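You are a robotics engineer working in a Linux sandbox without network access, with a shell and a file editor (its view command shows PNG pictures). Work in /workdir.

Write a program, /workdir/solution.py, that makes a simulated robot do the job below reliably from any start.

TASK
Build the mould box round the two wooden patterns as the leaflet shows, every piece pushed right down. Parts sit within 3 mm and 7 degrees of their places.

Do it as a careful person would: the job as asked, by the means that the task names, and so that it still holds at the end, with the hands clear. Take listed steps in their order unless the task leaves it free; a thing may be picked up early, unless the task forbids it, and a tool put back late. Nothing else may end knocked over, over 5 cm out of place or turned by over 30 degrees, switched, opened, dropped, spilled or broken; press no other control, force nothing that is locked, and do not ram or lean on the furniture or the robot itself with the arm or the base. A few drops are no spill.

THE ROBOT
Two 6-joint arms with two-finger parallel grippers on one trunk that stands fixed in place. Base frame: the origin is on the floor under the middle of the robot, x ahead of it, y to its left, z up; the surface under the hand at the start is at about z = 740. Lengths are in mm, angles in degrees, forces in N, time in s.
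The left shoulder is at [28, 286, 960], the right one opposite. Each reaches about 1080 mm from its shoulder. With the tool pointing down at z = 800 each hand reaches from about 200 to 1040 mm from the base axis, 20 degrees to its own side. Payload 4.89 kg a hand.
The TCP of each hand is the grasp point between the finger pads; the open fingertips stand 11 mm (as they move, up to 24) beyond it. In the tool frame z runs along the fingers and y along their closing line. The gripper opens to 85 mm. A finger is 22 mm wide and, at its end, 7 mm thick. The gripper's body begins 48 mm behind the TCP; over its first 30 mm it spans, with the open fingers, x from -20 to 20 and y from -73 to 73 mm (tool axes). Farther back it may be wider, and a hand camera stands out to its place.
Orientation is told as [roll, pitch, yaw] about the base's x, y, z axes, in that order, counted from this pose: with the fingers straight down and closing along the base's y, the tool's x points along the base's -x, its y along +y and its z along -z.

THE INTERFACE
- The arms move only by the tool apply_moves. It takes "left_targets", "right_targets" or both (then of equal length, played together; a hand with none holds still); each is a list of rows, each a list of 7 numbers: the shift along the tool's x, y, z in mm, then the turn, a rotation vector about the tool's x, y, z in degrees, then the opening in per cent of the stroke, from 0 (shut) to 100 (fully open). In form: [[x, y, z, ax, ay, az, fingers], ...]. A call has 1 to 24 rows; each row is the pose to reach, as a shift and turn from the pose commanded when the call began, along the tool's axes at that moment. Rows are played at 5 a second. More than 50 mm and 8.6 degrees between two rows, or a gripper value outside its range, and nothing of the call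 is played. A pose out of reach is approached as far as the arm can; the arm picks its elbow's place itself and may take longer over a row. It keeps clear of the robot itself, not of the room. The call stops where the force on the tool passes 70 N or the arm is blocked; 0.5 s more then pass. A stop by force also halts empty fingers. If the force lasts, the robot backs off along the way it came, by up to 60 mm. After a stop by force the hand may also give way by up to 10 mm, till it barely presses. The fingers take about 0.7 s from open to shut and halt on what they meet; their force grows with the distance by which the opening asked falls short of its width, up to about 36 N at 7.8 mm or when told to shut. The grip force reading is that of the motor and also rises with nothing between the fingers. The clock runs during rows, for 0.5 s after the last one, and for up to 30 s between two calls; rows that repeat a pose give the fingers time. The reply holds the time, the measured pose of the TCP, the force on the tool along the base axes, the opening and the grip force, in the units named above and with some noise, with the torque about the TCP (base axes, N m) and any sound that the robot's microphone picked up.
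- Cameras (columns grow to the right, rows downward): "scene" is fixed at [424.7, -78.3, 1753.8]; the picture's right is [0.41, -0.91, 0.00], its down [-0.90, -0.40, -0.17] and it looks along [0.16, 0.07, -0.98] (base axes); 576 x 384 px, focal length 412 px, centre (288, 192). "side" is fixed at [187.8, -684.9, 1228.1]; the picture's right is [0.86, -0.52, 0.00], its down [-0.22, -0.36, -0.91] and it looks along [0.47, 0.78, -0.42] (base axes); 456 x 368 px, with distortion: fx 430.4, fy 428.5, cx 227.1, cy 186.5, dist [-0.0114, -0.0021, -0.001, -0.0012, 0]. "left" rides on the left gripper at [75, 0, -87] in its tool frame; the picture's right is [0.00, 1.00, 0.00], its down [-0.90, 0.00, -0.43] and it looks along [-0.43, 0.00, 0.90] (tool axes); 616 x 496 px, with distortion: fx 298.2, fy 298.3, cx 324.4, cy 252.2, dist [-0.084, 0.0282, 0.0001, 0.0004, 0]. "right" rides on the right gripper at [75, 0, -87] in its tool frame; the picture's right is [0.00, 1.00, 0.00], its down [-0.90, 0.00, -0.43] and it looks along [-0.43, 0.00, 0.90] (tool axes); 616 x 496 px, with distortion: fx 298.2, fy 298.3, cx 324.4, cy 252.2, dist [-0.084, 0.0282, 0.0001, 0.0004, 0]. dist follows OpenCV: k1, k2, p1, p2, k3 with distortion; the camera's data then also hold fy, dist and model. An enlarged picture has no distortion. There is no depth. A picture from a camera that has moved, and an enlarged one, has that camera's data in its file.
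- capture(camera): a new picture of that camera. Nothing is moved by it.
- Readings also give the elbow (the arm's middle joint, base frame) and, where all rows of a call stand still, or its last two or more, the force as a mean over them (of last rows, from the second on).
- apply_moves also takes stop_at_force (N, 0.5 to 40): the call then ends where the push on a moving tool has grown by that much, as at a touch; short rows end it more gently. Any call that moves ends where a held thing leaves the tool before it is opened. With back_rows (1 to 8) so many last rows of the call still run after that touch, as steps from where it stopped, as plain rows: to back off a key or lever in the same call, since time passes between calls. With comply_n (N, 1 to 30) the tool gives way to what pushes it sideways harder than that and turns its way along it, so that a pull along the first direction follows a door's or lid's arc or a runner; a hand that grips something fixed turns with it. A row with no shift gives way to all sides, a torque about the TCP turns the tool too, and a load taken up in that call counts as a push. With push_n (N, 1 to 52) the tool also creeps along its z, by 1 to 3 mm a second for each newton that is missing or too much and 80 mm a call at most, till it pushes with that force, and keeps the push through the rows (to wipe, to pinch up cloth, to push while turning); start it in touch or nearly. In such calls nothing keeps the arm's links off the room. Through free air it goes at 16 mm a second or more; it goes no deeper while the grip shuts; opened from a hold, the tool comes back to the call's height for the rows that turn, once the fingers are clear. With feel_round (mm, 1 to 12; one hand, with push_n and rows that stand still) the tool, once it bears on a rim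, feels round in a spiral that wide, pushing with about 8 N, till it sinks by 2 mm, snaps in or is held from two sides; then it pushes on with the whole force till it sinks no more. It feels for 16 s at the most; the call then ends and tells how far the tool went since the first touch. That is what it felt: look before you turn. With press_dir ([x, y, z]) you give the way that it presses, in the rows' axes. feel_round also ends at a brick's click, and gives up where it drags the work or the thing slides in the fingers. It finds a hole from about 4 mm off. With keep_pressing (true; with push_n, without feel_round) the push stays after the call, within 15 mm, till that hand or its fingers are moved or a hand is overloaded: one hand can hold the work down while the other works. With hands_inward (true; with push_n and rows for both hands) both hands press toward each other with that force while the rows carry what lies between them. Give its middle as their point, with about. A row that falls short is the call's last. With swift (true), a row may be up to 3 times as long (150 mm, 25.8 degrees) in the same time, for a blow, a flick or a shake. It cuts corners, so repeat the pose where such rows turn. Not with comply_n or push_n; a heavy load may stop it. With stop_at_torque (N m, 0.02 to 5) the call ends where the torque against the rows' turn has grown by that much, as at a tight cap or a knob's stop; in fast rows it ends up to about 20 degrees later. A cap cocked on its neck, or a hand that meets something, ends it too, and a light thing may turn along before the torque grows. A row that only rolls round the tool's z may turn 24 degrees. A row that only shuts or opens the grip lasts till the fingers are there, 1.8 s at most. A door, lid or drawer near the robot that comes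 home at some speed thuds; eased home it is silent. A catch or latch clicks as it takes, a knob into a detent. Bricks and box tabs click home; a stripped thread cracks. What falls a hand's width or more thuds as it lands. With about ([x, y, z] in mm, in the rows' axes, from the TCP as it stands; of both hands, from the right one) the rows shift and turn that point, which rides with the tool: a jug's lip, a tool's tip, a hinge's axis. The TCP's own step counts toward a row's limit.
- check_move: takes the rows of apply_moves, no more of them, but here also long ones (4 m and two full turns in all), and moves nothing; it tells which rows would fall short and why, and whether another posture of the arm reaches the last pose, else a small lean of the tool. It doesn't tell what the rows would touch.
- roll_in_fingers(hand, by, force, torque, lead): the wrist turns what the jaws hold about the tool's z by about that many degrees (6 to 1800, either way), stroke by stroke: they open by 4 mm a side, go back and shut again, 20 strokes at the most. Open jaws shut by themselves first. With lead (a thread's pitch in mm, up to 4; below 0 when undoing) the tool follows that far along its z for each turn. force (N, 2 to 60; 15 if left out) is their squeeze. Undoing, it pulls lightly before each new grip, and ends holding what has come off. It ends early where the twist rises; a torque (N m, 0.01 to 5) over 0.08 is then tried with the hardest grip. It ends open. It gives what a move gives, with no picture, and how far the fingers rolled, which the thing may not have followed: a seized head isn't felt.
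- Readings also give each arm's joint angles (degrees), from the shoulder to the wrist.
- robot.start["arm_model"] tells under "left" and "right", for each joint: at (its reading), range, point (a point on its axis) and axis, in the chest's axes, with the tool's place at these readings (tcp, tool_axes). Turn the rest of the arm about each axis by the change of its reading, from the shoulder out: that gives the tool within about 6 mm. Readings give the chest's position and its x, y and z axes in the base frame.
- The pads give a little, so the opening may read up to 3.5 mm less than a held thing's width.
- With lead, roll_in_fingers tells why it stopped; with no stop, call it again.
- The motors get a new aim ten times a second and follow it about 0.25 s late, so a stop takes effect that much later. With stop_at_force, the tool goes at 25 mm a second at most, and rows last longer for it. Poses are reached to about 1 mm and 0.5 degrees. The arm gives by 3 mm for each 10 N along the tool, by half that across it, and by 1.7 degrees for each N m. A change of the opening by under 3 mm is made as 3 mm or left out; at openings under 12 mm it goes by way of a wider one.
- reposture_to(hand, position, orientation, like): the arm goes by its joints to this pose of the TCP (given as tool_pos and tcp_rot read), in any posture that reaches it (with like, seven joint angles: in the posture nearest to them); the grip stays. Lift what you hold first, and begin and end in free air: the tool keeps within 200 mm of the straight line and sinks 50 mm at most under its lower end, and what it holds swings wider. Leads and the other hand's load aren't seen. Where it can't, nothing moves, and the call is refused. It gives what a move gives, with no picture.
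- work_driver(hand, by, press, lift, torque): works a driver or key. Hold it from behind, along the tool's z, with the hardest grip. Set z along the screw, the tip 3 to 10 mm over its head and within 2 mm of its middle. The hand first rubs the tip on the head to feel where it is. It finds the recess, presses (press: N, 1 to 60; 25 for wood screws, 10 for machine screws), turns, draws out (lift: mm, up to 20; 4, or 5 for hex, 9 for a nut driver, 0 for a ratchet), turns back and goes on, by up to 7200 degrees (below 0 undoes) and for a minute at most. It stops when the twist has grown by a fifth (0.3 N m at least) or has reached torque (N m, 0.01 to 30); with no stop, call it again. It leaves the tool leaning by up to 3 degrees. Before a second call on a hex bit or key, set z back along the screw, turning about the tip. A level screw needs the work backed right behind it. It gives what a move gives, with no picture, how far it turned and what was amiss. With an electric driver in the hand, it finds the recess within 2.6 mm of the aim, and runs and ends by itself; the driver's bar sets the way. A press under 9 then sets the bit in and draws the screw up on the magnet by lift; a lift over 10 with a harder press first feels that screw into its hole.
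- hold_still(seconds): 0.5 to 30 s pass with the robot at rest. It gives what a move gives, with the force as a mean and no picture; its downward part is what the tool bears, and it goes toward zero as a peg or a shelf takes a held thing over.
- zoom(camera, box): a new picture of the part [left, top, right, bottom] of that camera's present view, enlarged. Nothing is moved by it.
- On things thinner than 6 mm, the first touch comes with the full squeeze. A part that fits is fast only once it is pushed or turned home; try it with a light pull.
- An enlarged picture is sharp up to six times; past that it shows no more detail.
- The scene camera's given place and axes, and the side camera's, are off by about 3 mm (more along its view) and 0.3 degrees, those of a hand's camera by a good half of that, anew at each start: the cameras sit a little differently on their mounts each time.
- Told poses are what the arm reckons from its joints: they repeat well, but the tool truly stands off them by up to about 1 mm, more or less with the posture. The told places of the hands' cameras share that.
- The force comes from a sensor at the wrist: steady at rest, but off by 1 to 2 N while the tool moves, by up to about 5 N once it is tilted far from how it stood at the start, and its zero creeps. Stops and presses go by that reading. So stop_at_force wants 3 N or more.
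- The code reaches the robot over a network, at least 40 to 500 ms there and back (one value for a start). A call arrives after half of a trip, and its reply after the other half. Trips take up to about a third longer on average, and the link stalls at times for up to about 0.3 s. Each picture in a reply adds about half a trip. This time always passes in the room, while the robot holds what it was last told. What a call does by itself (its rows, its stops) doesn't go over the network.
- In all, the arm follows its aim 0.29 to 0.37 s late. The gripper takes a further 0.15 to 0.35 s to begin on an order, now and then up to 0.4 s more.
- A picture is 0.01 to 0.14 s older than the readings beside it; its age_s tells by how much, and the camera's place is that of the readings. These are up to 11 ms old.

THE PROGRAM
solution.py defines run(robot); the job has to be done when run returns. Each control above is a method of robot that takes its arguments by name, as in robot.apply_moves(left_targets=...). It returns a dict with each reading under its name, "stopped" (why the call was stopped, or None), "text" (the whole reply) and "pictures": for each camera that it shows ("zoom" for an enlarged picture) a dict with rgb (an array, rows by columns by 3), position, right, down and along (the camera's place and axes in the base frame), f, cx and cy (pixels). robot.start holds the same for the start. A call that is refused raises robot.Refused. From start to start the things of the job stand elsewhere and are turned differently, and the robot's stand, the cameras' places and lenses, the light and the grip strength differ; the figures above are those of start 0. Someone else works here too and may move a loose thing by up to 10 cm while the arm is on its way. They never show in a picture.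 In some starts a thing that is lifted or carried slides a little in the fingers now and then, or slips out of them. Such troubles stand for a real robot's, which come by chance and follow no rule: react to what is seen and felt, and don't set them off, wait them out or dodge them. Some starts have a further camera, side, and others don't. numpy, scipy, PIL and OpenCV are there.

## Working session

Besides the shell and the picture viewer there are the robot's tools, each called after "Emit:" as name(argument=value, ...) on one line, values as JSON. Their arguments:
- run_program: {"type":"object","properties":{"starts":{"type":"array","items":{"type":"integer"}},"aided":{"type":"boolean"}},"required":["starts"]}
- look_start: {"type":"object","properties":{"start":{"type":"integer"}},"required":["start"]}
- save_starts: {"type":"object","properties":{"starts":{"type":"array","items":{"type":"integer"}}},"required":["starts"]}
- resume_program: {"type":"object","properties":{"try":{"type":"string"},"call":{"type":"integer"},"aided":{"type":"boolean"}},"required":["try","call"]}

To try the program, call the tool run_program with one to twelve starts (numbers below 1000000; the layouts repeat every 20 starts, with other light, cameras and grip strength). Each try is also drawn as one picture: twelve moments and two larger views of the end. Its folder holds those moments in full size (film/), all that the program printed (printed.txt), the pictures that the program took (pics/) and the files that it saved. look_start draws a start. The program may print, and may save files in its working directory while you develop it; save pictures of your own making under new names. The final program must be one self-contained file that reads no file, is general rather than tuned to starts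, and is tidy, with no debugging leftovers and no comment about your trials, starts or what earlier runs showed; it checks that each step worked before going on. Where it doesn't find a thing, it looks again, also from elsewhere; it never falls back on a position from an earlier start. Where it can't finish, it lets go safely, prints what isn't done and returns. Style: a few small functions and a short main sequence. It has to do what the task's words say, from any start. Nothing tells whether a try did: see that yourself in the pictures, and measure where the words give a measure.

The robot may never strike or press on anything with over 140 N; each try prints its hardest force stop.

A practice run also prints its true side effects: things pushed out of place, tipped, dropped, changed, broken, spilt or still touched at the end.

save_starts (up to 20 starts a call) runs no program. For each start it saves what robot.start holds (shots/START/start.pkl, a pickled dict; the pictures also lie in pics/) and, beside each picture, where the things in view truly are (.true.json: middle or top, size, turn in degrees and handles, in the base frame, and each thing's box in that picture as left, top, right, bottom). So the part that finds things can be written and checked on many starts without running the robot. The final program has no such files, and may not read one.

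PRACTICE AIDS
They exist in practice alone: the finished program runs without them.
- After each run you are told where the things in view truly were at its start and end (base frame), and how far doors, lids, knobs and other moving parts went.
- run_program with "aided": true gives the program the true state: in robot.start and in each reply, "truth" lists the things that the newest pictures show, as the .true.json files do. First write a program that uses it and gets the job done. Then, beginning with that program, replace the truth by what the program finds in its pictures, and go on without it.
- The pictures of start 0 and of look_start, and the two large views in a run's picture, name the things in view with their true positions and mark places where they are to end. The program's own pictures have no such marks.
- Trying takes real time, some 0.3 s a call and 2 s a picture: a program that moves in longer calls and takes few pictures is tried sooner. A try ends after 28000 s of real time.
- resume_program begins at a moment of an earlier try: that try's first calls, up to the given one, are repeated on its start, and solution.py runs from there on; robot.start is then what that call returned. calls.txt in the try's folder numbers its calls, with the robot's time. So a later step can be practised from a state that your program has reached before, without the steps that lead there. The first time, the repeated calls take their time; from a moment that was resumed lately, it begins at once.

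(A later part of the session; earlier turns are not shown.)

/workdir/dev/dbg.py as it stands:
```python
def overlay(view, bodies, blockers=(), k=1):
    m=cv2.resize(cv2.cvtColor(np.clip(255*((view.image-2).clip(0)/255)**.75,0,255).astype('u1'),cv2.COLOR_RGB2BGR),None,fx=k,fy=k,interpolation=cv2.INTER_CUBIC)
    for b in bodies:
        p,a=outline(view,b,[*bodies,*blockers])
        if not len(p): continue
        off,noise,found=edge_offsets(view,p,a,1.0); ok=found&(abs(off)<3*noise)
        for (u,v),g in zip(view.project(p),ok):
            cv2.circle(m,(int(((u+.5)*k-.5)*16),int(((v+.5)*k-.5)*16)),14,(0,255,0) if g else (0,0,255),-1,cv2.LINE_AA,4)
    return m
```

```bash
cd /workdir; ls; ls dev; cat build.sh; wc -l dev/vision.py dev/main.py; cat dev/vision.py
```

```text
build.sh
dev
falls
mont.py
pics
runs
shots
solution.py
start0
basic.py
cfg.py
dbg.py
drop.py
hooks.py
lg.sh
load.py
main.py
main_v1.py
main_v2.py
main_v3.py
meas.py
s2.sh
sum.py
t_all.py
t_col.py
t_fall.py
t_fall0.py
t_find.py
t_mask.py
t_views.py
truth.py
vision.py
vision_v1.py
vision_v2.py
vision_v3.py
#!/bin/bash
# build.sh [extra files]: development build with hooks; build.sh final: the clean program
cd /workdir
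if [ "$1" = final ]; then cat dev/vision.py dev/main.py > solution.py; else cat dev/vision.py dev/main.py dev/dbg.py dev/hooks.py "$@" > solution.py; fi
python3 -c "import solution" && wc -l solution.py; rm -f log.txt
  548 dev/vision.py
  611 dev/main.py
 1159 total
"""Builds the mould box of the leaflet: patterns, long walls, cross walls, bar, corner locks.

Things are found by their colour and measured by fitting their edges to the pictures. One hand
works while the other hand's camera watches from the side. Lengths are in mm, angles in degrees.
"""
from collections import namedtuple
from copy import copy
from functools import lru_cache, reduce
from itertools import chain, islice, product

import cv2
import numpy as np
from scipy.optimize import differential_evolution
from scipy.spatial import ConvexHull
from scipy.spatial.transform import Rotation

TABLE = 740         # height of the table top
BASE_TOP = 26       # thickness of the base
SLOT = 6.8          # width of all slots and grooves
EDGE_STEP = 2.5     # least change of colour per pixel that counts as an edge


# ---------------------------------------------------------------- poses

def pose(shift=(0, 0, 0), turn=(0, 0, 0)):
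    """A 4 x 4 pose from a shift and a rotation vector."""
    matrix = np.eye(4)
    matrix[:3, :3] = Rotation.from_rotvec(turn, degrees=True).as_matrix()
    matrix[:3, 3] = shift
    return matrix


def flat(x=0, y=0, z=0, yaw=0):
    return pose((x, y, z), (0, 0, yaw))


def shifted(matrix, x=0, y=0, z=0):
    return flat(x, y, z) @ matrix


def heading(matrix):
    return np.degrees(np.arctan2(matrix[1, 0], matrix[0, 0]))


def between(start, end):
    """Shift and rotation vector from one pose to another, in the first one's axes."""
    step = np.linalg.inv(start) @ end
    return np.r_[step[:3, 3], Rotation.from_matrix(step[:3, :3]).as_rotvec(degrees=True)]


def transform(matrix, points):
    return points @ matrix[:3, :3].T + matrix[:3, 3]


def unit(vectors):
    return vectors / (np.linalg.norm(vectors, axis=-1, keepdims=True) + 1e-12)


def dot(a, b):
    return (a * b).sum(-1, keepdims=True)


def grid(*axes):
    return np.array(list(product(*axes)), float)


# ---------------------------------------------------------------- shapes

class Shape:
    """A union of convex solids, with sample points along its edges."""

    def __init__(self, solids, bevel=0.0):
        hulls = [ConvexHull(solid) for solid in solids]
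        self.planes = [np.unique(hull.equations.round(6), axis=0) for hull in hulls]
        self.solids, self.corners, self.bevel = solids, np.vstack(solids), bevel
        self.size = np.ptp(self.corners, axis=0)
        self.middle = self.corners.min(0) + self.size / 2
        samples = np.array([sample for hull in hulls for sample in self.edge_samples(hull)])
        points, first, second = samples.transpose(1, 0, 2)
        bare = [self.distance(points + 0.05 * a - 0.3 * unit(b - dot(a, b) * a)) > 0
                for a, b in ((first, second), (second, first))]
        self.points, self.first, self.second = samples[bare[0] & bare[1]].transpose(1, 0, 2)

    @staticmethod
    def edge_samples(hull):
        """Yields a point on an edge and the normals of its two faces, the upper one first."""
        for face, corner in product(range(len(hull.simplices)), range(3)):
            other = hull.neighbors[face, corner]
            normals = sorted(hull.equations[[face, other], :3], key=lambda normal: -normal[2])
            if face < other and normals[0] @ normals[1] < 0.9999:
                a, b = hull.points[np.delete(hull.simplices[face], corner)]
                length = np.linalg.norm(b - a)
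                count = 1 if length < 4.5 else int(1.5 * np.sqrt(length))
                for k in range(count):
                    yield a + (b - a) * (k + 1) / (count + 1), *normals

    def distance(self, points):
        """How far each point lies outside, at least; below zero inside."""
        return np.min([(points @ p[:, :3].T + p[:, 3]).max(1) for p in self.planes], axis=0)

    def hides(self, points, eye, margin):
        """Which points the shape, grown by margin, hides from the eye."""
        hidden = np.zeros(len(points), bool)
        for planes in self.planes:
            at_eye = planes[:, :3] @ eye + planes[:, 3] - margin
            if at_eye.max() > 0:
                at_point = points @ planes[:, :3].T + planes[:, 3] - margin
                cross = at_point / (at_point - at_eye + 1e-9)
                enter = np.where(at_point > 0, np.where(at_eye > 0, 2, cross), 0).max(1)
                hidden |= enter < np.where(at_eye > 0, cross, 1).min(1)
        return hidden


def comb(length, thickness, height, slots, depth, chamfer, slots_up):
    """The solids of a plate with slots cut in from its top or its foot."""
    sides = (-thickness / 2, thickness / 2)
    stops = [-length / 2, *(x + side * SLOT / 2 for x in slots for side in (-1, 1)), length / 2]
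    solids = [grid(span, sides, (0, height - depth)) for span in zip(stops[1:-1:2], stops[2::2])]
    for span in zip(stops[::2], stops[1::2]):
        tip = [x if abs(x) == length / 2 else x + way * chamfer for x, way in zip(span, (1, -1))]
        solids.append(np.vstack([grid(span, sides, (0, height - chamfer)), grid(tip, sides, [height])]))
    return solids if slots_up else [solid * (1, 1, -1) + (0, 0, height) for solid in solids]


def turned(*profiles, x=0):
    """The solids of a turned thing, from convex runs of (radius, height)."""
    angles = np.radians(np.arange(0, 360, 15))
    return [np.array([(x + r * np.cos(a), r * np.sin(a), z) for r, z in profile for a in angles])
            for profile in profiles]


def base_solids():
    solids = [grid((-110, 110), (-29.6, 29.6), (0, BASE_TOP))]
    for side in (-1, 1):
        groove = (side * 29.6, side * 36.4)
        solids += [grid((-110, 110), (side * 36.4, side * 80), (0, BASE_TOP)),
                   grid((-80.4, 80.4), groove, (0, BASE_TOP - 8)),
                   grid((80.4, 110), groove, (0, BASE_TOP)), grid((-110, -80.4), groove, (0, BASE_TOP)),
                   *turned([(4, BASE_TOP), (4, 34.7), (2.8, 36)], x=30 * side)]
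    return solids


def fingertips(gap):
    """How far the fingertips stand beyond the TCP."""
    return np.sqrt(57 ** 2 - (gap / 2 - 6.2) ** 2) - 33


@lru_cache
def gripper_shape(gap):
    """The hand in its tool frame, with the fingers gap apart."""
    y, tip = gap / 2, fingertips(gap)
    finger = [grid((-11, 11), (y, y + 7), (tip - 38, tip)),
              grid((-7.5, 7.5), (y, y + 14), (tip - 44, tip - 6.5)),
              np.vstack([grid((-14, 14), (y, y + 14), [tip - 38]), grid((-9, 9), [y + 33], [tip - 46]),
                         grid((-20, 20), (6, 66 + y / 5), (-66, -90))])]
    return Shape(finger + [solid * (1, -1, 1) for solid in finger] + [
        grid((-20, 20), (-25, 25), (-48, -90)), grid((-56, 38), (-42, 42), (-72, -150)),
        grid((38, 102), (-18, 18), (-74, -120)), grid((-60, 60), (-60, 60), (-150, -300))])


SHAPES = {
    'base': Shape(base_solids(), 0.2),
    'bottle': Shape(turned([(15, 0), (16, 1), (14.5, 32.5), (12.5, 35.7), (9.5, 38.5)],
                           [(9.5, 38.5), (6.8, 43.5)], [(6.8, 43.5), (6.8, 60)])),
    'skittle': Shape(turned([(13, 0), (16.5, 15.5), (15, 27.5), (8, 38)], [(8, 38), (7.6, 42)],
                            [(7.6, 42), (10.4, 47.5), (10.4, 55), (6, 60)])),
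    'long wall': Shape(comb(160, 6, 78, (-60, 0, 60), 35, 1.6, True), 0.5),
    'cross wall': Shape(comb(100, 6, 70, (-33, 33), 35.5, 1.5, False), 0.5),
    'bar': Shape(comb(150, 16, 22, (-60, 0, 60), 10, 1.2, False), 0.3),
    'lock': Shape([grid((-12, 12), (-12, 12), (12, 22))]
                  + [grid((3.4 * x, 12 * x), (3.4 * y, 12 * y), (0, 12)) for x, y in grid((-1, 1), (-1, 1))], 0.8),
    'long rack': Shape([grid((-60, 60), (-45, 45), (0, 22))]),
    'cross rack': Shape([grid((-70, 70), (-26, 26), (0, 22))]),
    'leaflet': Shape([np.vstack([grid((-210, 210), (-17, 176), [0]), grid((-210, 210), [133], [263])])]),
    'room wall': Shape([grid((-900, 900), (120, 500), (0, 900))]),      # in the leaflet's frame
}

# Colour as logarithms relative to the table's: least and most of brightness, red / green, blue / green.
GREY, WOOD = ((0.15, -0.33, 0.08), (2, -0.07, 0.38)), ((-0.9, -0.16, -0.3), (0.5, -0.02, -0.02))
COLOURS = {
    'base': ((-2.5, -0.25, 0.07), (-0.02, -0.02, 0.3)),
    'bottle': ((0.27, -0.15, -0.1), (1.5, 0.01, 0.09)),
    'skittle': ((-1.5, 0.12, -0.42), (0.1, 0.38, -0.04)),
    'cross wall': ((-2, -2, 0.36), (1, -0.2, 2)),
    'lock': ((-1.2, 0.33, -2), (1, 2, -0.42)),
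    'leaflet': ((0.45, -0.33, -0.08), (2, 0.06, 0.38)),
    'long wall': GREY, 'bar': GREY, 'long rack': WOOD, 'cross rack': WOOD,
}

ON_TABLE = (500, 500, 0.7, 0.1, 0.1, 500)      # slack of a standing thing's shift and turn
NEARBY = [flat(x, y) for x, y in ((0, 0), (4, 4), (4, -4), (-4, 4), (-4, -4))]


class Link:
    """One pose in a chain of poses. Fitting moves it in place, away from its rest."""

    def __init__(self, matrix):
        self.matrix = self.rest = matrix


class Chain:
    """Something that stands at the product of its links."""

    def __init__(self, *links):
        self.links = [link if isinstance(link, Link) else Link(link) for link in links]

    @property
    def pose(self):
        return reduce(np.matmul, [link.matrix for link in self.links])


class Body(Chain):
    def __init__(self, kind, *links, shape=None):
        super().__init__(*links)
        self.kind, self.shape = kind, shape or SHAPES[kind]

    def local(self, points):
        return transform(np.linalg.inv(self.pose), points)

    def gap_to(self, other):
        """How far the other body's edges stay outside this one."""
        return self.shape.distance(self.local(transform(other.pose, other.shape.points))).min()

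    @property
    def corners(self):
        return transform(self.pose, self.shape.corners)

    @property
    def middle(self):
        return transform(self.pose, self.shape.middle)


def clearance(bodies, others):
    """The least gap between some bodies and others."""
    return min([min(a.gap_to(b), b.gap_to(a)) for a, b in product(bodies, others)], default=np.inf)


# ---------------------------------------------------------------- pictures

def camera_pose(picture):
    axes = np.column_stack([picture['right'], picture['down'], picture['along']])
    return pose(picture['position'], Rotation.from_matrix(axes).as_rotvec(degrees=True))


class View(Chain):
    """A picture with its camera. Its first link is the told pose of the camera."""

    def __init__(self, picture, *links, table=None):
        super().__init__(camera_pose(picture), *links)
        self.image = cv2.GaussianBlur(picture['rgb'].astype(np.float32), (0, 0), 0.8) + 2
        self.f, self.centre = picture['f'], np.array([picture['cx'], picture['cy']]) - 0.5
        self.size = np.array(self.image.shape[1::-1])
        self.table = table

    def project(self, points):
        local = transform(np.linalg.inv(self.pose), points)
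        return self.centre + self.f * local[..., :2] / np.maximum(local[..., 2:], 1)

    def onto(self, pixels, height):
        """Where the rays through these pixels meet a level plane."""
        rays = np.c_[(pixels - self.centre) / self.f, np.ones(len(pixels))] @ self.pose[:3, :3].T
        return self.pose[:3, 3] + rays * (height - self.pose[2, 3]) / np.minimum(rays[:, 2:], -1e-3)

    @property
    def pixel(self):
        """The width of a pixel on the table."""
        return np.linalg.norm(self.onto(self.size[None] / 2, TABLE) - self.pose[:3, 3]) / self.f

    def shows(self, pixels):
        return ((pixels > 2) & (pixels < self.size - 3)).all(-1)

    def frames(self, body):
        """The share of a body that lies within the picture."""
        return self.shows(self.project(body.corners)).mean()

    def at(self, image, pixels):
        whole = np.clip(np.rint(pixels), 0, self.size - 1).astype(int)
        return image[whole[..., 1], whole[..., 0]]

    def likeness(self, kind):
        """How well each pixel has this kind's colour, from 0 to 1."""
        red, green, blue = np.log(self.image / self.table).transpose(2, 0, 1)
        colour, (least, most) = np.dstack([green, red - green, blue - green]), COLOURS[kind]
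        return np.clip(0.5 + (np.minimum(colour - least, most - colour) / (0.4, 0.06, 0.06)).min(2), 0, 1)

    def cover(self, bodies):
        """The pixels that these bodies take up."""
        covered = np.zeros(self.image.shape[:2], np.uint8)
        for body in bodies:
            eye = np.r_[body.local(self.pose[:3, 3]), 1]
            for solid, planes in zip(body.shape.solids, body.shape.planes):
                if (planes @ eye).max() > 0:
                    corners = (16 * self.project(transform(body.pose, solid))).astype(np.int32)
                    cv2.fillConvexPoly(covered, cv2.convexHull(corners), 1, shift=4)
        return covered

    def shrunk(self, factor):
        small = copy(self)
        small.image = cv2.resize(self.image, None, fx=1 / factor, fy=1 / factor, interpolation=cv2.INTER_AREA)
        small.f, small.centre = self.f / factor, (self.centre + 0.5) / factor - 0.5
        small.size = np.array(small.image.shape[1::-1])
        return small


# ---------------------------------------------------------------- fitting edges

def outline(view, body, blockers=()):
    """The edge points of a body that a view shows, and the outward direction across each."""
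    shape, eye = body.shape, body.local(view.pose[:3, 3])
    first, second, rays = shape.first, shape.second, unit(eye - shape.points)
    faces = np.c_[dot(first, rays), dot(second, rays)]
    rim = faces.prod(1, keepdims=True) < 0
    keep = rim[:, 0] | (faces.min(1) > 0.03) & (dot(first, second)[:, 0] < 0.75)
    across = unit(np.cross(np.cross(first, second), rays))
    across *= np.sign(dot(across, np.where(rim, first + second, second - first)))
    outward = np.where(rim, across, unit(first + second))
    points = shape.points + shape.bevel * (outward - (first + second) / (1 + dot(first, second)))
    keep[keep] = ~shape.hides(shape.points[keep], eye, -0.02)
    points, across = transform(body.pose, points[keep]), across[keep] @ body.pose[:3, :3].T
    keep = view.shows(view.project(points))
    for other in set(blockers):
        if other is not body and keep.any():
            keep[keep] = ~other.shape.hides(other.local(points[keep]), other.local(view.pose[:3, 3]), 1.0)
    return points[keep], across[keep]


def edge_offsets(view, points, across, reach):
    """How far across each point the picture has its edge, how well that is known, and if it has one."""
    pixels = view.project(points)
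    way = view.project(points + across) - pixels
    scale = np.linalg.norm(way, axis=1)
    way, reach = way / scale[:, None], np.maximum(reach * scale, 1.5)[:, None]
    steps = np.arange(-np.ceil(reach.max()) - 2, np.ceil(reach.max()) + 2.1, 0.5)
    line = pixels[:, None] + steps[:, None] * way[:, None]
    strip = [(line + side * way[:, None, ::-1] * (1, -1)).astype(np.float32) for side in (-1.5, 0, 1.5)]
    colours = np.mean([cv2.remap(view.image, part, None, cv2.INTER_CUBIC, borderMode=cv2.BORDER_REPLICATE)
                       for part in strip], axis=0)
    slope = np.linalg.norm(colours[:, 2:] - colours[:, :-2], axis=2)
    before, here, after, steps = slope[:, :-2], slope[:, 1:-1], slope[:, 2:], steps[2:-2]
    peaks = (here >= before) & (here > after) & (here > EDGE_STEP) & (abs(steps) <= reach)
    best = np.arange(len(points)), np.argmax(peaks * np.sqrt(here) * np.exp(-(steps / reach) ** 2), axis=1)
    bend = np.minimum(before[best] - 2 * here[best] + after[best], -1e-6)
    offsets = steps[best[1]] + 0.25 * (before[best] - after[best]) / bend
    return offsets / scale, np.hypot(0.15, 0.35 / scale), peaks[best]


def leverage(points, across, thing, free):
    """How the points move across their edges with each free link of a body or view."""
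    effect, frame = np.zeros((len(points), len(free), 6)), np.eye(4)
    for link in thing.links:
        frame = frame @ link.matrix
        if link in free:
            way = across @ frame[:3, :3]
            arm = transform(np.linalg.inv(frame), points)
            effect[:, list(free).index(link)] = np.c_[way, np.radians(np.cross(arm, way))]
    return effect.reshape(len(points), 6 * len(free))


def fit(views, bodies, free, reaches, blockers=()):
    """Moves the free links, each within its six slacks, till the bodies' edges lie on those seen."""
    stiffness = 1 / np.maximum(np.concatenate(list(free.values())), 1e-3) ** 2
    for reach in reaches:
        moved = np.concatenate([between(link.rest, link.matrix) for link in free])
        rows = [np.zeros((0, 2 + len(moved)))]
        for view, body in product(views, bodies):
            points, across = outline(view, body, [*bodies, *blockers])
            if len(points):
                offsets, noise, found = edge_offsets(view, points, across, reach)
                effect = leverage(points, across, body, free) - leverage(points, across, view, free)
                rows.append(np.c_[offsets, noise, effect][found])
        rows = np.vstack(rows)
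        offsets, noise, effect, step = rows[:, 0], rows[:, 1], rows[:, 2:], 0 * moved
        for _ in range(8):
            weights = (1 + ((offsets - effect @ step) / np.maximum(reach / 3, 1.5 * noise)) ** 2) ** -2 / noise ** 2
            step = np.linalg.solve(effect.T @ (effect * weights[:, None]) + np.diag(stiffness),
                                   effect.T @ (weights * offsets) - stiffness * moved)
        for link, change in zip(free, step.reshape(-1, 6)):
            link.matrix = link.matrix @ pose(change[:3], change[3:])


def borne(views, bodies, blockers):
    """For each edge point of the bodies, whether the pictures have an edge there."""
    marks = []
    for view, body in product(views, bodies):
        points, across = outline(view, body, [*bodies, *blockers])
        if len(points):
            offsets, noise, found = edge_offsets(view, points, across, 1.0)
            marks += list(found & (abs(offsets) < 3 * noise))
    return np.array(marks)


def support(views, bodies, blockers):
    """The share of the bodies' edge points that the pictures bear out."""
    marks = borne(views, bodies, blockers)
    return marks.sum() / max(len(marks), 12)


def best_fit(fits):
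    """Of pairs of a support and a fit: the first that is beyond doubt, or else the best."""
    best = -1, None
    for share, result in fits:
        if share > best[0]:
            best = share, result
        if share > 0.85:
            break
    return best


def settle(views, bodies, link, slack, starts, blockers, reaches=(5, 4, 3, 2, 1)):
    """Fits one link from several starts and keeps the best fit. Gives its support."""
    def fitted(start):
        link.matrix = start
        fit(views, bodies, {link: slack}, reaches, blockers)
        return support(views, bodies, blockers), link.matrix

    share, link.matrix = best_fit(map(fitted, link.matrix @ starts))
    return share


# ---------------------------------------------------------------- finding things in pictures

def grown(mask, pixels):
    return cv2.dilate(mask, cv2.getStructuringElement(cv2.MORPH_ELLIPSE, (2 * pixels + 1,) * 2))


def match(view, likeness, box, body, pixel):
    """Slides a body's silhouette so that one pixel of it covers the box. Gives how much better the
    colour suits inside than round it at the best place, and where that pixel is then."""
    inside = view.cover([body])
    ring, inside = grown(inside, 2) - inside, inside * (1 + 3 * grown(1 - inside, 3))
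    if not ring.any():
        return 0, pixel
    x, y, w, h = cv2.boundingRect(ring)
    stencil = (inside / inside.sum() - ring / ring.sum())[y:y + h, x:x + w].astype(np.float32)
    padded = cv2.copyMakeBorder(likeness, h, h, w, w, cv2.BORDER_REPLICATE)
    u, v = box[:2] + (w, h) - (pixel - (x, y)).clip(0, (w, h))
    ratings = cv2.matchTemplate(padded[v:v + box[3] + h - 1, u:u + box[2] + w - 1], stencil, cv2.TM_CCORR)
    _, best, _, place = cv2.minMaxLoc(ratings)
    return best, box[:2] + place


def patches(view, kind, known):
    """A coarse copy of a view, its likeness to a kind apart from the known things, and the boxes round its patches."""
    size = SHAPES[kind].size
    small = view.shrunk(max(1, round(max(size[0] / 90, 0.8) / view.pixel)))
    alike = [body for body in known if body.kind in ('hand', 'leaflet') or COLOURS[body.kind] == COLOURS[kind]]
    likeness = (small.likeness(kind) * (1 - grown(small.cover(alike), 1))).astype(np.float32)
    mask = cv2.morphologyEx((likeness > 0.4).astype(np.uint8), cv2.MORPH_OPEN, np.ones((2, 2)))
    places = small.onto(np.argwhere(mask)[:, ::-1], TABLE)
    mask[mask > 0] = (abs(places[:, :2] - (590, 0)) < (400, 600)).all(1)
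    return small, likeness, [np.array(cv2.boundingRect(patch))
                             for patch in cv2.findContours(grown(mask, 2), cv2.RETR_EXTERNAL, cv2.CHAIN_APPROX_NONE)[0]
                             if cv2.contourArea(patch) * small.pixel ** 2 > size[0] * max(size[1], 20) / 4]


def spots(view, kind, known, near):
    """The places where a view shows a kind's colour, the nearest to a point first."""
    small, _, boxes = patches(view, kind, known)
    places = [small.onto(box[None, :2] + box[2:] / 2, TABLE + 40)[0] for box in boxes]
    return sorted(places, key=lambda place: np.linalg.norm(place - near))


def footing(kind):
    """The height at which a thing stands: walls stand in racks."""
    return TABLE + 6 if 'wall' in kind else TABLE


def search(view, likeness, box, kind):
    """The place in a box of pixels and the turn at which a standing thing suits best: the rating and the body."""
    pixel, foot = box[:2] + box[2:] // 2, footing(kind)
    level = TABLE + min(SHAPES[kind].middle[2], 35)
    yaws = {'leaflet': range(-135, -45, 2), 'lock': range(0, 90, 6), 'bottle': [0], 'skittle': [0]}
    for _ in range(3):
        place = view.onto(pixel[None], level)[0, :2]
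        hits = [(*match(view, likeness, box, Body(kind, flat(*place, foot, yaw)), pixel), yaw)
                for yaw in yaws.get(kind, range(0, 180, 3))]
        (rating, pixel, yaw), last = max(hits, key=lambda hit: hit[0]), pixel
        if abs(pixel - last).max() < 4:
            break
    return rating, Body(kind, flat(*view.onto(pixel[None], level)[0, :2], foot, yaw))


def find(view, kind, known):
    """Yields what may be standing things of a kind in a view, besides the known ones, the likeliest first."""
    small, likeness, boxes = patches(view, kind, known)
    for rating, body in sorted((search(small, likeness, box, kind) for box in boxes), key=lambda hit: -hit[0]):
        if rating > 0.3:
            settle([view], [body], body.links[0], ON_TABLE, NEARBY, known, small.pixel * np.array([3, 2, 1.5, 1, 0.7]))
            yield body


def guess(views, kind, known, place, seed):
    """The pose near a place, any way up, in which a thing best fills its colour's patches in several views."""
    (base, *others), corners, gains = known, SHAPES[kind].corners - SHAPES[kind].middle, {}
    for view in views:
        small, likeness, _ = patches(view, kind, known)
        gains[small] = likeness - (1 - likeness) * (1 - small.cover(others))

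    def loss(values):
        points = transform(pose(values[:3], values[3:]), corners)
        in_base = ((110, 80, BASE_TOP) - abs(base.local(points))).min(1)
        total = 8 * max(0, TABLE - points[:, 2].min(), in_base.max()) ** 2
        for small, gain in gains.items():
            hull = cv2.convexHull((16 * small.project(points)).astype(np.int32))
            total -= gain[cv2.fillConvexPoly(np.zeros(gain.shape, np.uint8), hull, 1, shift=4) > 0].sum()
        return total

    bounds = [*zip(place[:2] - 45, place[:2] + 45), (TABLE, TABLE + 140), *[(-180, 180)] * 3]
    values = differential_evolution(loss, bounds, seed=seed, maxiter=80, polish=False).x
    return pose(values[:3], values[3:]) @ pose(-SHAPES[kind].middle)


def plausible(views, body, known):
    """Whether a fitted body is in the pictures, has its colour there, and is not sunk into anything."""
    return (np.mean([view.frames(body) for view in views]) > 0.8
            and np.concatenate([view.likeness(body.kind)[view.cover([body]) > 0] for view in views]).mean() > 0.5
            and min(body.corners[:, 2].min() - TABLE, *[other.gap_to(body) for other in known]) > -6)


def refine(views, kind, rough, known):
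    """Fits a thing from a rough pose and from the turns of it that look much alike. Gives support and body."""
    shape, slack, reaches = SHAPES[kind], (10,) * 6, (5, 4, 3, 2, 1.5, 1)
    turns = [pose(shape.middle, turn.as_rotvec(degrees=True)) for turn in Rotation.create_group('O')
             if abs(abs(turn.apply(shape.size)) - shape.size).max() < 7]
    starts = [pose((x, y, 0), (lean, 0, 0)) for x, y, lean in grid((0, 9, -9), (0, 6, -6), (0, 6, -6))]
    for _ in range(2):
        bodies = [Body(kind, rough @ turn, pose(-shape.middle)) for turn in turns]
        for body in bodies:
            settle(views, [body], body.links[0], slack, [flat(z=z) for z in (0, 9, -9)], known, reaches)
        best = max(bodies, key=lambda body: (borne(views, [body], known) - 0.6).sum())
        if not plausible(views, best, known):
            return 0, best
        share, rough = settle(views, [best], best.links[0], slack, starts, known, reaches), best.pose
    return share * plausible(views, best, known), best


def find_fallen(views, kind, known, near):
    """The thing of a kind, any way up, that several views show best near a point, with its support."""
    places = [place for place in spots(views[0], kind, known, near) if np.linalg.norm(place - near) < 120]
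    roughs = chain((body.pose for body in find(views[0], kind, known)),
                   (guess(views, kind, known, place, seed) for seed, place in product(range(3), places)))
    return best_fit(refine(views, kind, rough, known) for rough in roughs)


def table_colour(picture):
    view = View(picture)
    pixels = view.project(grid(range(350, 800, 15), range(-450, 450, 15), [TABLE]))
    return np.median(view.at(view.image, pixels[view.shows(pixels)]), axis=0)
```

```bash
cd /workdir; sed -n 1,330p dev/main.py
```

```text
# ---------------------------------------------------------------- the robot

DOWN = pose(turn=(0, 180, 0))       # the tool with its fingers straight down


class Trouble(Exception):
    """A step did not work."""


def backed(tool, distance):
    return tool @ flat(z=-distance)


class Camera:
    def __init__(self, robot, name):
        picture = robot.start['pictures'][name]
        self.robot, self.name, self.error = robot, name, Link(np.eye(4))
        self.whole = View(picture, table=table_colour(picture))

    def look(self, point=None, width=None):
        """A view so wide about a point, or else of all that the camera sees."""
        middle = half = self.whole.size / 2
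        if width:
            depth = transform(np.linalg.inv(self.whole.pose), point)[2]
            half = half * np.clip(width / depth * self.whole.f / self.whole.size[0], 1 / 6, 1)
            middle = self.whole.project(point).clip(half, self.whole.size - half)
        reply = self.robot.zoom(camera=self.name, box=np.r_[middle - half, middle + half].tolist())
        return View(reply['pictures']['zoom'], self.error, table=self.whole.table)


class Arm:
    def __init__(self, robot, side):
        self.robot, self.side, self.sign = robot, side, 1 if side == 'left' else -1
        self.tool, self.camera = Link(None), Camera(robot, side)
        self.note(robot.start)
        self.camera.whole.links = [self.tool, Link(np.linalg.inv(self.tool.matrix) @ self.camera.whole.pose)]
        self.aim, self.opening, self.held, self.width = self.tool.matrix, 100, None, 0

    def note(self, reply):
        position, angles, self.force, self.gap = (
            reply[f'{self.side}_{name}'] for name in ('tool_pos', 'tcp_rot', 'wrist_force', 'finger_gap'))
        self.tool.matrix = pose(position, Rotation.from_euler('xyz', angles, True).as_rotvec(True)) @ DOWN

    @property
    def upright(self):
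        """Whether the held part is held by its top."""
        return self.held.links[1].matrix[2, 2] < -0.6

    def bodies(self, tool=None, gap=None):
        """The hand and what it holds, as they are or with the tool at another pose."""
        hand = Body('hand', self.tool if tool is None else tool, shape=gripper_shape(round(gap or self.gap)))
        if not self.held:
            return [hand]
        return [hand, self.held if tool is None else Body(self.held.kind, tool, self.held.links[1])]

    def lifted(self, tool, floor):
        """A pose raised till the hand and what it holds are above a height."""
        return shifted(tool, z=max(0, floor - min(body.corners[:, 2].min() for body in self.bodies(tool))))

    def coordinates(self, tool):
        """The tool's position, its lean about x and y, and its twist from the middle of the wrist's range."""
        lean = unit(np.cross(tool[:3, 2], (0, 0, 1))) * np.degrees(np.arccos(min(1, -tool[2, 2])))
        twist = heading(pose(turn=-lean) @ tool @ DOWN) + 25 * self.sign
        return np.r_[tool[:3, 3], lean[:2], (twist + 180) % 360 - 180]

    def route(self, *goals, stride=None):
        """The poses from the present aim through the goals, a row apart."""
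        stops, stride = [self.coordinates(tool) for tool in (self.aim, *goals)], stride or (25 if self.held else 45)
        poses = []
        for a, b in zip(stops, stops[1:]):
            count = int(max(np.linalg.norm(b[:3] - a[:3]) / stride, np.linalg.norm(b[3:] - a[3:]) / 7)) + 1
            poses += [pose(row[:3], (*row[3:5], 0)) @ flat(yaw=row[5] - 25 * self.sign) @ DOWN
                      for row in np.linspace(a, b, count + 1)[1:]]
        return poses

    def rows(self, poses):
        return {f'{self.side}_targets': [[*between(self.aim, tool).tolist(), self.opening] for tool in poses]}

    def reaches(self, *goals):
        poses = self.route(*goals, stride=200)
        return 'every row is in reach' in self.robot.check_move(**self.rows(poses[::-len(poses) // 24][::-1]))['text']

    def play(self, poses, **ways):
        """Goes through the poses. Tells whether it came to their end."""
        for first in range(0, len(poses), 24):
            reply = self.robot.apply_moves(**self.rows(poses[first:first + 24]), **ways)
            self.note(reply)
            short = reply['stopped'] or 'out of reach' in reply['text']
            self.aim = self.tool.matrix if short else poses[first:first + 24][-1]
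            if reply['stopped']:
                return False
        if np.linalg.norm(self.force) < 3:      # in free air, the readings show how far the aim has drifted
            self.aim = self.aim @ pose(*between(self.aim, self.tool.matrix).reshape(2, 3) / 2)
        return True

    def move(self, *goals, **ways):
        """Goes through free air to the last goal."""
        for stops in (goals, goals[-1:]):
            if not self.play(self.route(*stops) + [goals[-1]], **ways):
                self.check_hold()
                raise Trouble(f'the {self.side} hand was stopped on its way')
            if np.linalg.norm(between(goals[-1], self.tool.matrix)) < 2.5:
                return
            self.aim = self.tool.matrix
        raise Trouble(f'the {self.side} hand fell short')

    def push(self, distance, force):
        """Goes straight down so far, or till it bears with that force."""
        self.play(self.route(shifted(self.aim, z=-distance), stride=3), stop_at_force=force)

    def set_gap(self, gap):
        self.opening = min(100, gap / 0.85)
        self.play([self.aim] * 2)

    @property
    def holding(self):
        return self.held and abs(self.gap - self.width) < 4.5

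    def check_hold(self):
        if self.held and not self.holding:
            kind, self.held = self.held.kind, None
            raise Trouble(f'the {kind} is not in the fingers')

    def let_go(self):
        self.held = None
        self.set_gap(self.gap + 6.5)
        self.play(self.route(backed(self.aim, 45)), stop_at_force=20)


# ---------------------------------------------------------------- the job

# How far the fingertips reach down over a part, its width between them, the turn after which it is
# the same again, and how far it goes down into its seat. Then, for a part on its side: the places
# in it for the fingertips, their turn, and the width between them.
ROUND = 30
Part = namedtuple('Part', 'grip width turn lead side_places side_turn side_width')
PARTS = {'bottle': Part(15, 13.5, ROUND, 10, [(0, -9, 14)], 90, 31.5),
         'skittle': Part(15, 20.8, ROUND, 10, [(0, -9, 16)], 90, 33),
         'long wall': Part(25, 6, 180, 8, grid((36, -36, 68, -68), [-2], [39]), 0, 78),
         'cross wall': Part(16.5, 6, 180, 70, grid((34, -34), [-2], [35]), 0, 70),
         'bar': Part(10, 16, 180, 10, grid((34, -34, 60, -60), [-5.5], [11]), 0, 22),
         'lock': Part(8.5, 24, 90, 12, [(0, -8, -1)], 90, 24)}

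# A way to hold a part: the tool's pose in the part's frame, the part's in the tool's, the width held,
# and how much shallower the grip may turn out.
Grip = namedtuple('Grip', 'tool hold width spare')

# The leaflet's steps: each part with its seat in the base's frame.
STEPS = [('bottle', flat(-30, 0, 26, 90)), ('skittle', flat(30, 0, 26, 90)),
         *[('long wall', flat(0, y, 18)) for y in (33, -33)],
         *[('cross wall', flat(x, 0, 26, 90)) for x in (0, -60, 60)],
         ('bar', flat(0, 0, 86)),
         *[('lock', flat(x, y, 84, 90)) for x, y in grid((-60, 60), (33, -33))]]

# How far things may be off in shift and turn: a hand's camera, a seated part, a held part, any part.
CAMERA_SLACK, SEAT_SLACK = (1.2, 1.2, 2, 0.2, 0.2, 0.2), (0.3, 0.3, 0.3, 0.3, 0.1, 0.2)
HOLD_SLACK, LOOSE = (20, 0.4, 20, 0.3, 20, 0.3), (5, 5, 5, 2, 2, 2)

LOW, HIGH = TABLE + 140, TABLE + 300        # heights that clear the box, and the leaflet


class Bench:
    """The robot, and what it knows of the things on the table."""

    def __init__(self, robot):
        self.arms, self.scene = [Arm(robot, 'left'), Arm(robot, 'right')], Camera(robot, 'scene')
        self.leaflet, self.backdrop, self.box = [], [], []      # the box is the base and the parts on it
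        self.source, self.troubles, self.tried = None, [], []   # tried: the poses of grips that have just failed

    @property
    def known(self):
        return self.leaflet + self.box + [body for arm in self.arms for body in arm.bodies()]

    def other(self, arm):
        return self.arms[arm is self.arms[0]]


def travel(bench, arm, goal):
    """Takes a hand to a pose, over the things on the table and, if need be, over the leaflet."""
    for floor in (LOW, HIGH):
        way = arm.lifted(arm.aim, floor), arm.lifted(goal, floor)
        if bench.leaflet and clearance(bench.leaflet, [b for tool in arm.route(*way) for b in arm.bodies(tool)]) > 15:
            break
    arm.move(*way)
    if way[1][2, 3] > goal[2, 3]:
        arm.move(goal, stop_at_force=10)


def ranked(bench, arm, tools, gaps=None, others=()):
    """Yields the numbers of the poses that a hand can take: first those clear, upright and little twisted."""
    costs = {}
    for number, tool in enumerate(tools):
        (*lean, twist), bodies = arm.coordinates(tool)[3:], arm.bodies(tool, gaps and gaps[number])
        if abs(twist) < 140 and bodies[0].corners[:, 2].min() > TABLE - 1 and clearance(bodies, bench.backdrop) > 5:
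            room = clearance(bodies[:1], others)
            tries = sum(np.linalg.norm(between(tool, tried)[:3]) < 12 for tried in bench.tried)
            if room > -1 and tries < 2:
                costs[number] = round(abs(twist) / 50 + np.hypot(*lean) / 3 - min(room, 8) + 20 * tries, 1)
    for number in sorted(costs, key=costs.get):
        near = backed(tools[number], 0 if arm.held else 50)
        if arm.reaches(arm.lifted(near, LOW), near, tools[number]):
            yield number


def visit(bench, arm, tools):
    """Takes a hand to the first of these poses that it can reach. Tells whether there was one."""
    for tool in tools:
        if clearance(arm.bodies(tool), bench.backdrop) > 15 and arm.reaches(tool):
            travel(bench, arm, tool)
            return True
    return False


def park(bench, *arms):
    for arm in arms or bench.arms:
        goal = flat(450, 600 * arm.sign, HIGH + 30) @ DOWN
        if np.linalg.norm(between(arm.aim, goal)) > 5:
            arm.play(arm.route(arm.lifted(arm.aim, LOW)))
            arm.opening = 0 if arm.held else 100
            travel(bench, arm, goal)


def look_down(bench, place, height):
    """Brings a hand's camera over a place. Gives that arm, or None if neither reaches there."""
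    park(bench)
    tools = [flat(*place[:2], height, yaw) @ flat(x) @ DOWN for x, yaw in product((-20, 40, -80), (0, 45, -45))]
    arms = sorted(bench.arms, key=lambda arm: -arm.sign * place[1])
    return next((arm for arm in arms if not arm.held and visit(bench, arm, tools)), None)


def post_watcher(bench, watcher, seat):
    """Sets a hand's camera to watch a seat from its own side, askew to the box's walls."""
    base, liked = bench.box[0].pose, (75, 35)[len(bench.troubles) % 2]
    yaws = sorted(-watcher.sign * np.arange(25, 100, 5),
                  key=lambda yaw: abs((yaw - heading(base)) % 90 - 45) + abs(abs(yaw) - liked) / 4)
    tools = [flat(*(base @ seat)[:3, 3], yaw) @ pose(turn=(0, -20, 0)) @ flat(-163, 0, 320) @ DOWN for yaw in yaws]
    watcher.opening = 100
    if not visit(bench, watcher, tools):
        raise Trouble('there is no place to watch from')


# ---------------------------------------------------------------- finding and measuring

def overviews(bench):
    """Yields views of the table: the scene camera's, then the hands' from several places."""
    park(bench)
    yield bench.scene.look()
    for place in grid((420, 680), (300, -300, 0)):
        arm = look_down(bench, place, HIGH + 80)
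        if arm:
            yield arm.camera.look()


def find_clear(views, kind, known):
    """The first standing thing of a kind that one of the views shows clearly, or None."""
    return next((body for view in views for body in islice(find(view, kind, known), 3)
                 if support([view], [body], known) > 0.6), None)


def survey(bench):
    """Finds the leaflet, which the hands must keep off, and the base."""
    leaflet = find_clear(overviews(bench), 'leaflet', [])
    if not leaflet:
        raise Trouble('the leaflet was not found')
    bench.leaflet, bench.backdrop = [leaflet], [leaflet, Body('room wall', leaflet.pose)]
    base = find_clear(overviews(bench), 'base', bench.leaflet)
    if not base:
        raise Trouble('the base was not found')
    bench.box = [Body('base', flat(*base.pose[:2, 3], TABLE, heading(base.pose) % 180 - 180))]


def track_box(bench, views):
    """Sets the box where one of the views shows it, also if it was moved."""
    link, last = bench.box[0].links[0], bench.box[0].pose
    for view in views:
        for guess in chain([last], (body.pose for body in find(view, 'base', bench.leaflet))):
            link.matrix = guess @ flat(yaw=180 * (guess[:3, 0] @ last[:3, 0] < 0))
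            if settle([view], bench.box, link, ON_TABLE, NEARBY, bench.known) > 0.5:
                return
        link.matrix = last
    raise Trouble('the box is not to be seen')


def candidates(bench, view, kind):
    """Loose parts of a kind that stand wholly in a view, with their support, the clearest first."""
    known = bench.known
    bodies = [body for body in islice(find(view, kind, known), 5)
              if view.frames(body) == 1 and clearance([body], bench.box + bench.backdrop) > -4]
    return sorted(((support([view], [body], known), body) for body in bodies), key=lambda pair: -pair[0])


def locate(bench, kind):
    """Finds a standing part and makes sure of it from close by. Gives the arm over it, the part and the view."""
    for overview in overviews(bench):
        for _, hint in candidates(bench, overview, kind):
            arm = look_down(bench, hint.middle, LOW + 70)
            view = arm and arm.camera.look(hint.middle, 330)
            for share, part in candidates(bench, view, kind) if view else ():
                if share > 0.65:
                    return arm, part, view
    raise Trouble(f'no {kind} was found')


def inspect(bench, kind, place):
    """Looks at a place from three sides for a part that lies any way up. Gives its support and the part."""
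    arm = look_down(bench, place, LOW + 120)
    if not arm:
        return 0, None
    start, views = arm.aim, [arm.camera.look(place, 360)]
    for y in (-90, 90):
        if visit(bench, arm, [shifted(start, x, y) for x in (70, 0, -70)]):
            views.append(arm.camera.look(place, 360))
    if np.linalg.norm(place - bench.box[0].middle) < 60:
        settle(views, bench.box, bench.box[0].links[0], ON_TABLE, NEARBY, bench.leaflet)
    return find_fallen(views, kind, bench.box + bench.leaflet, place)


def locate_fallen(bench, kind):
    """Finds a part that may have fallen, on the box first. Gives the arm over it, the part and a view."""
    middle = bench.box[0].middle
    for overview in overviews(bench):
        places = [middle, *spots(overview, kind, bench.known, middle)]
        share, part = best_fit(inspect(bench, kind, place) for place in places)
        arm = share > 0.45 and look_down(bench, part.middle, LOW + 120)
        if arm:
            return arm, part, arm.camera.look(part.middle, 560)
    raise Trouble(f'no {kind} was found')
```

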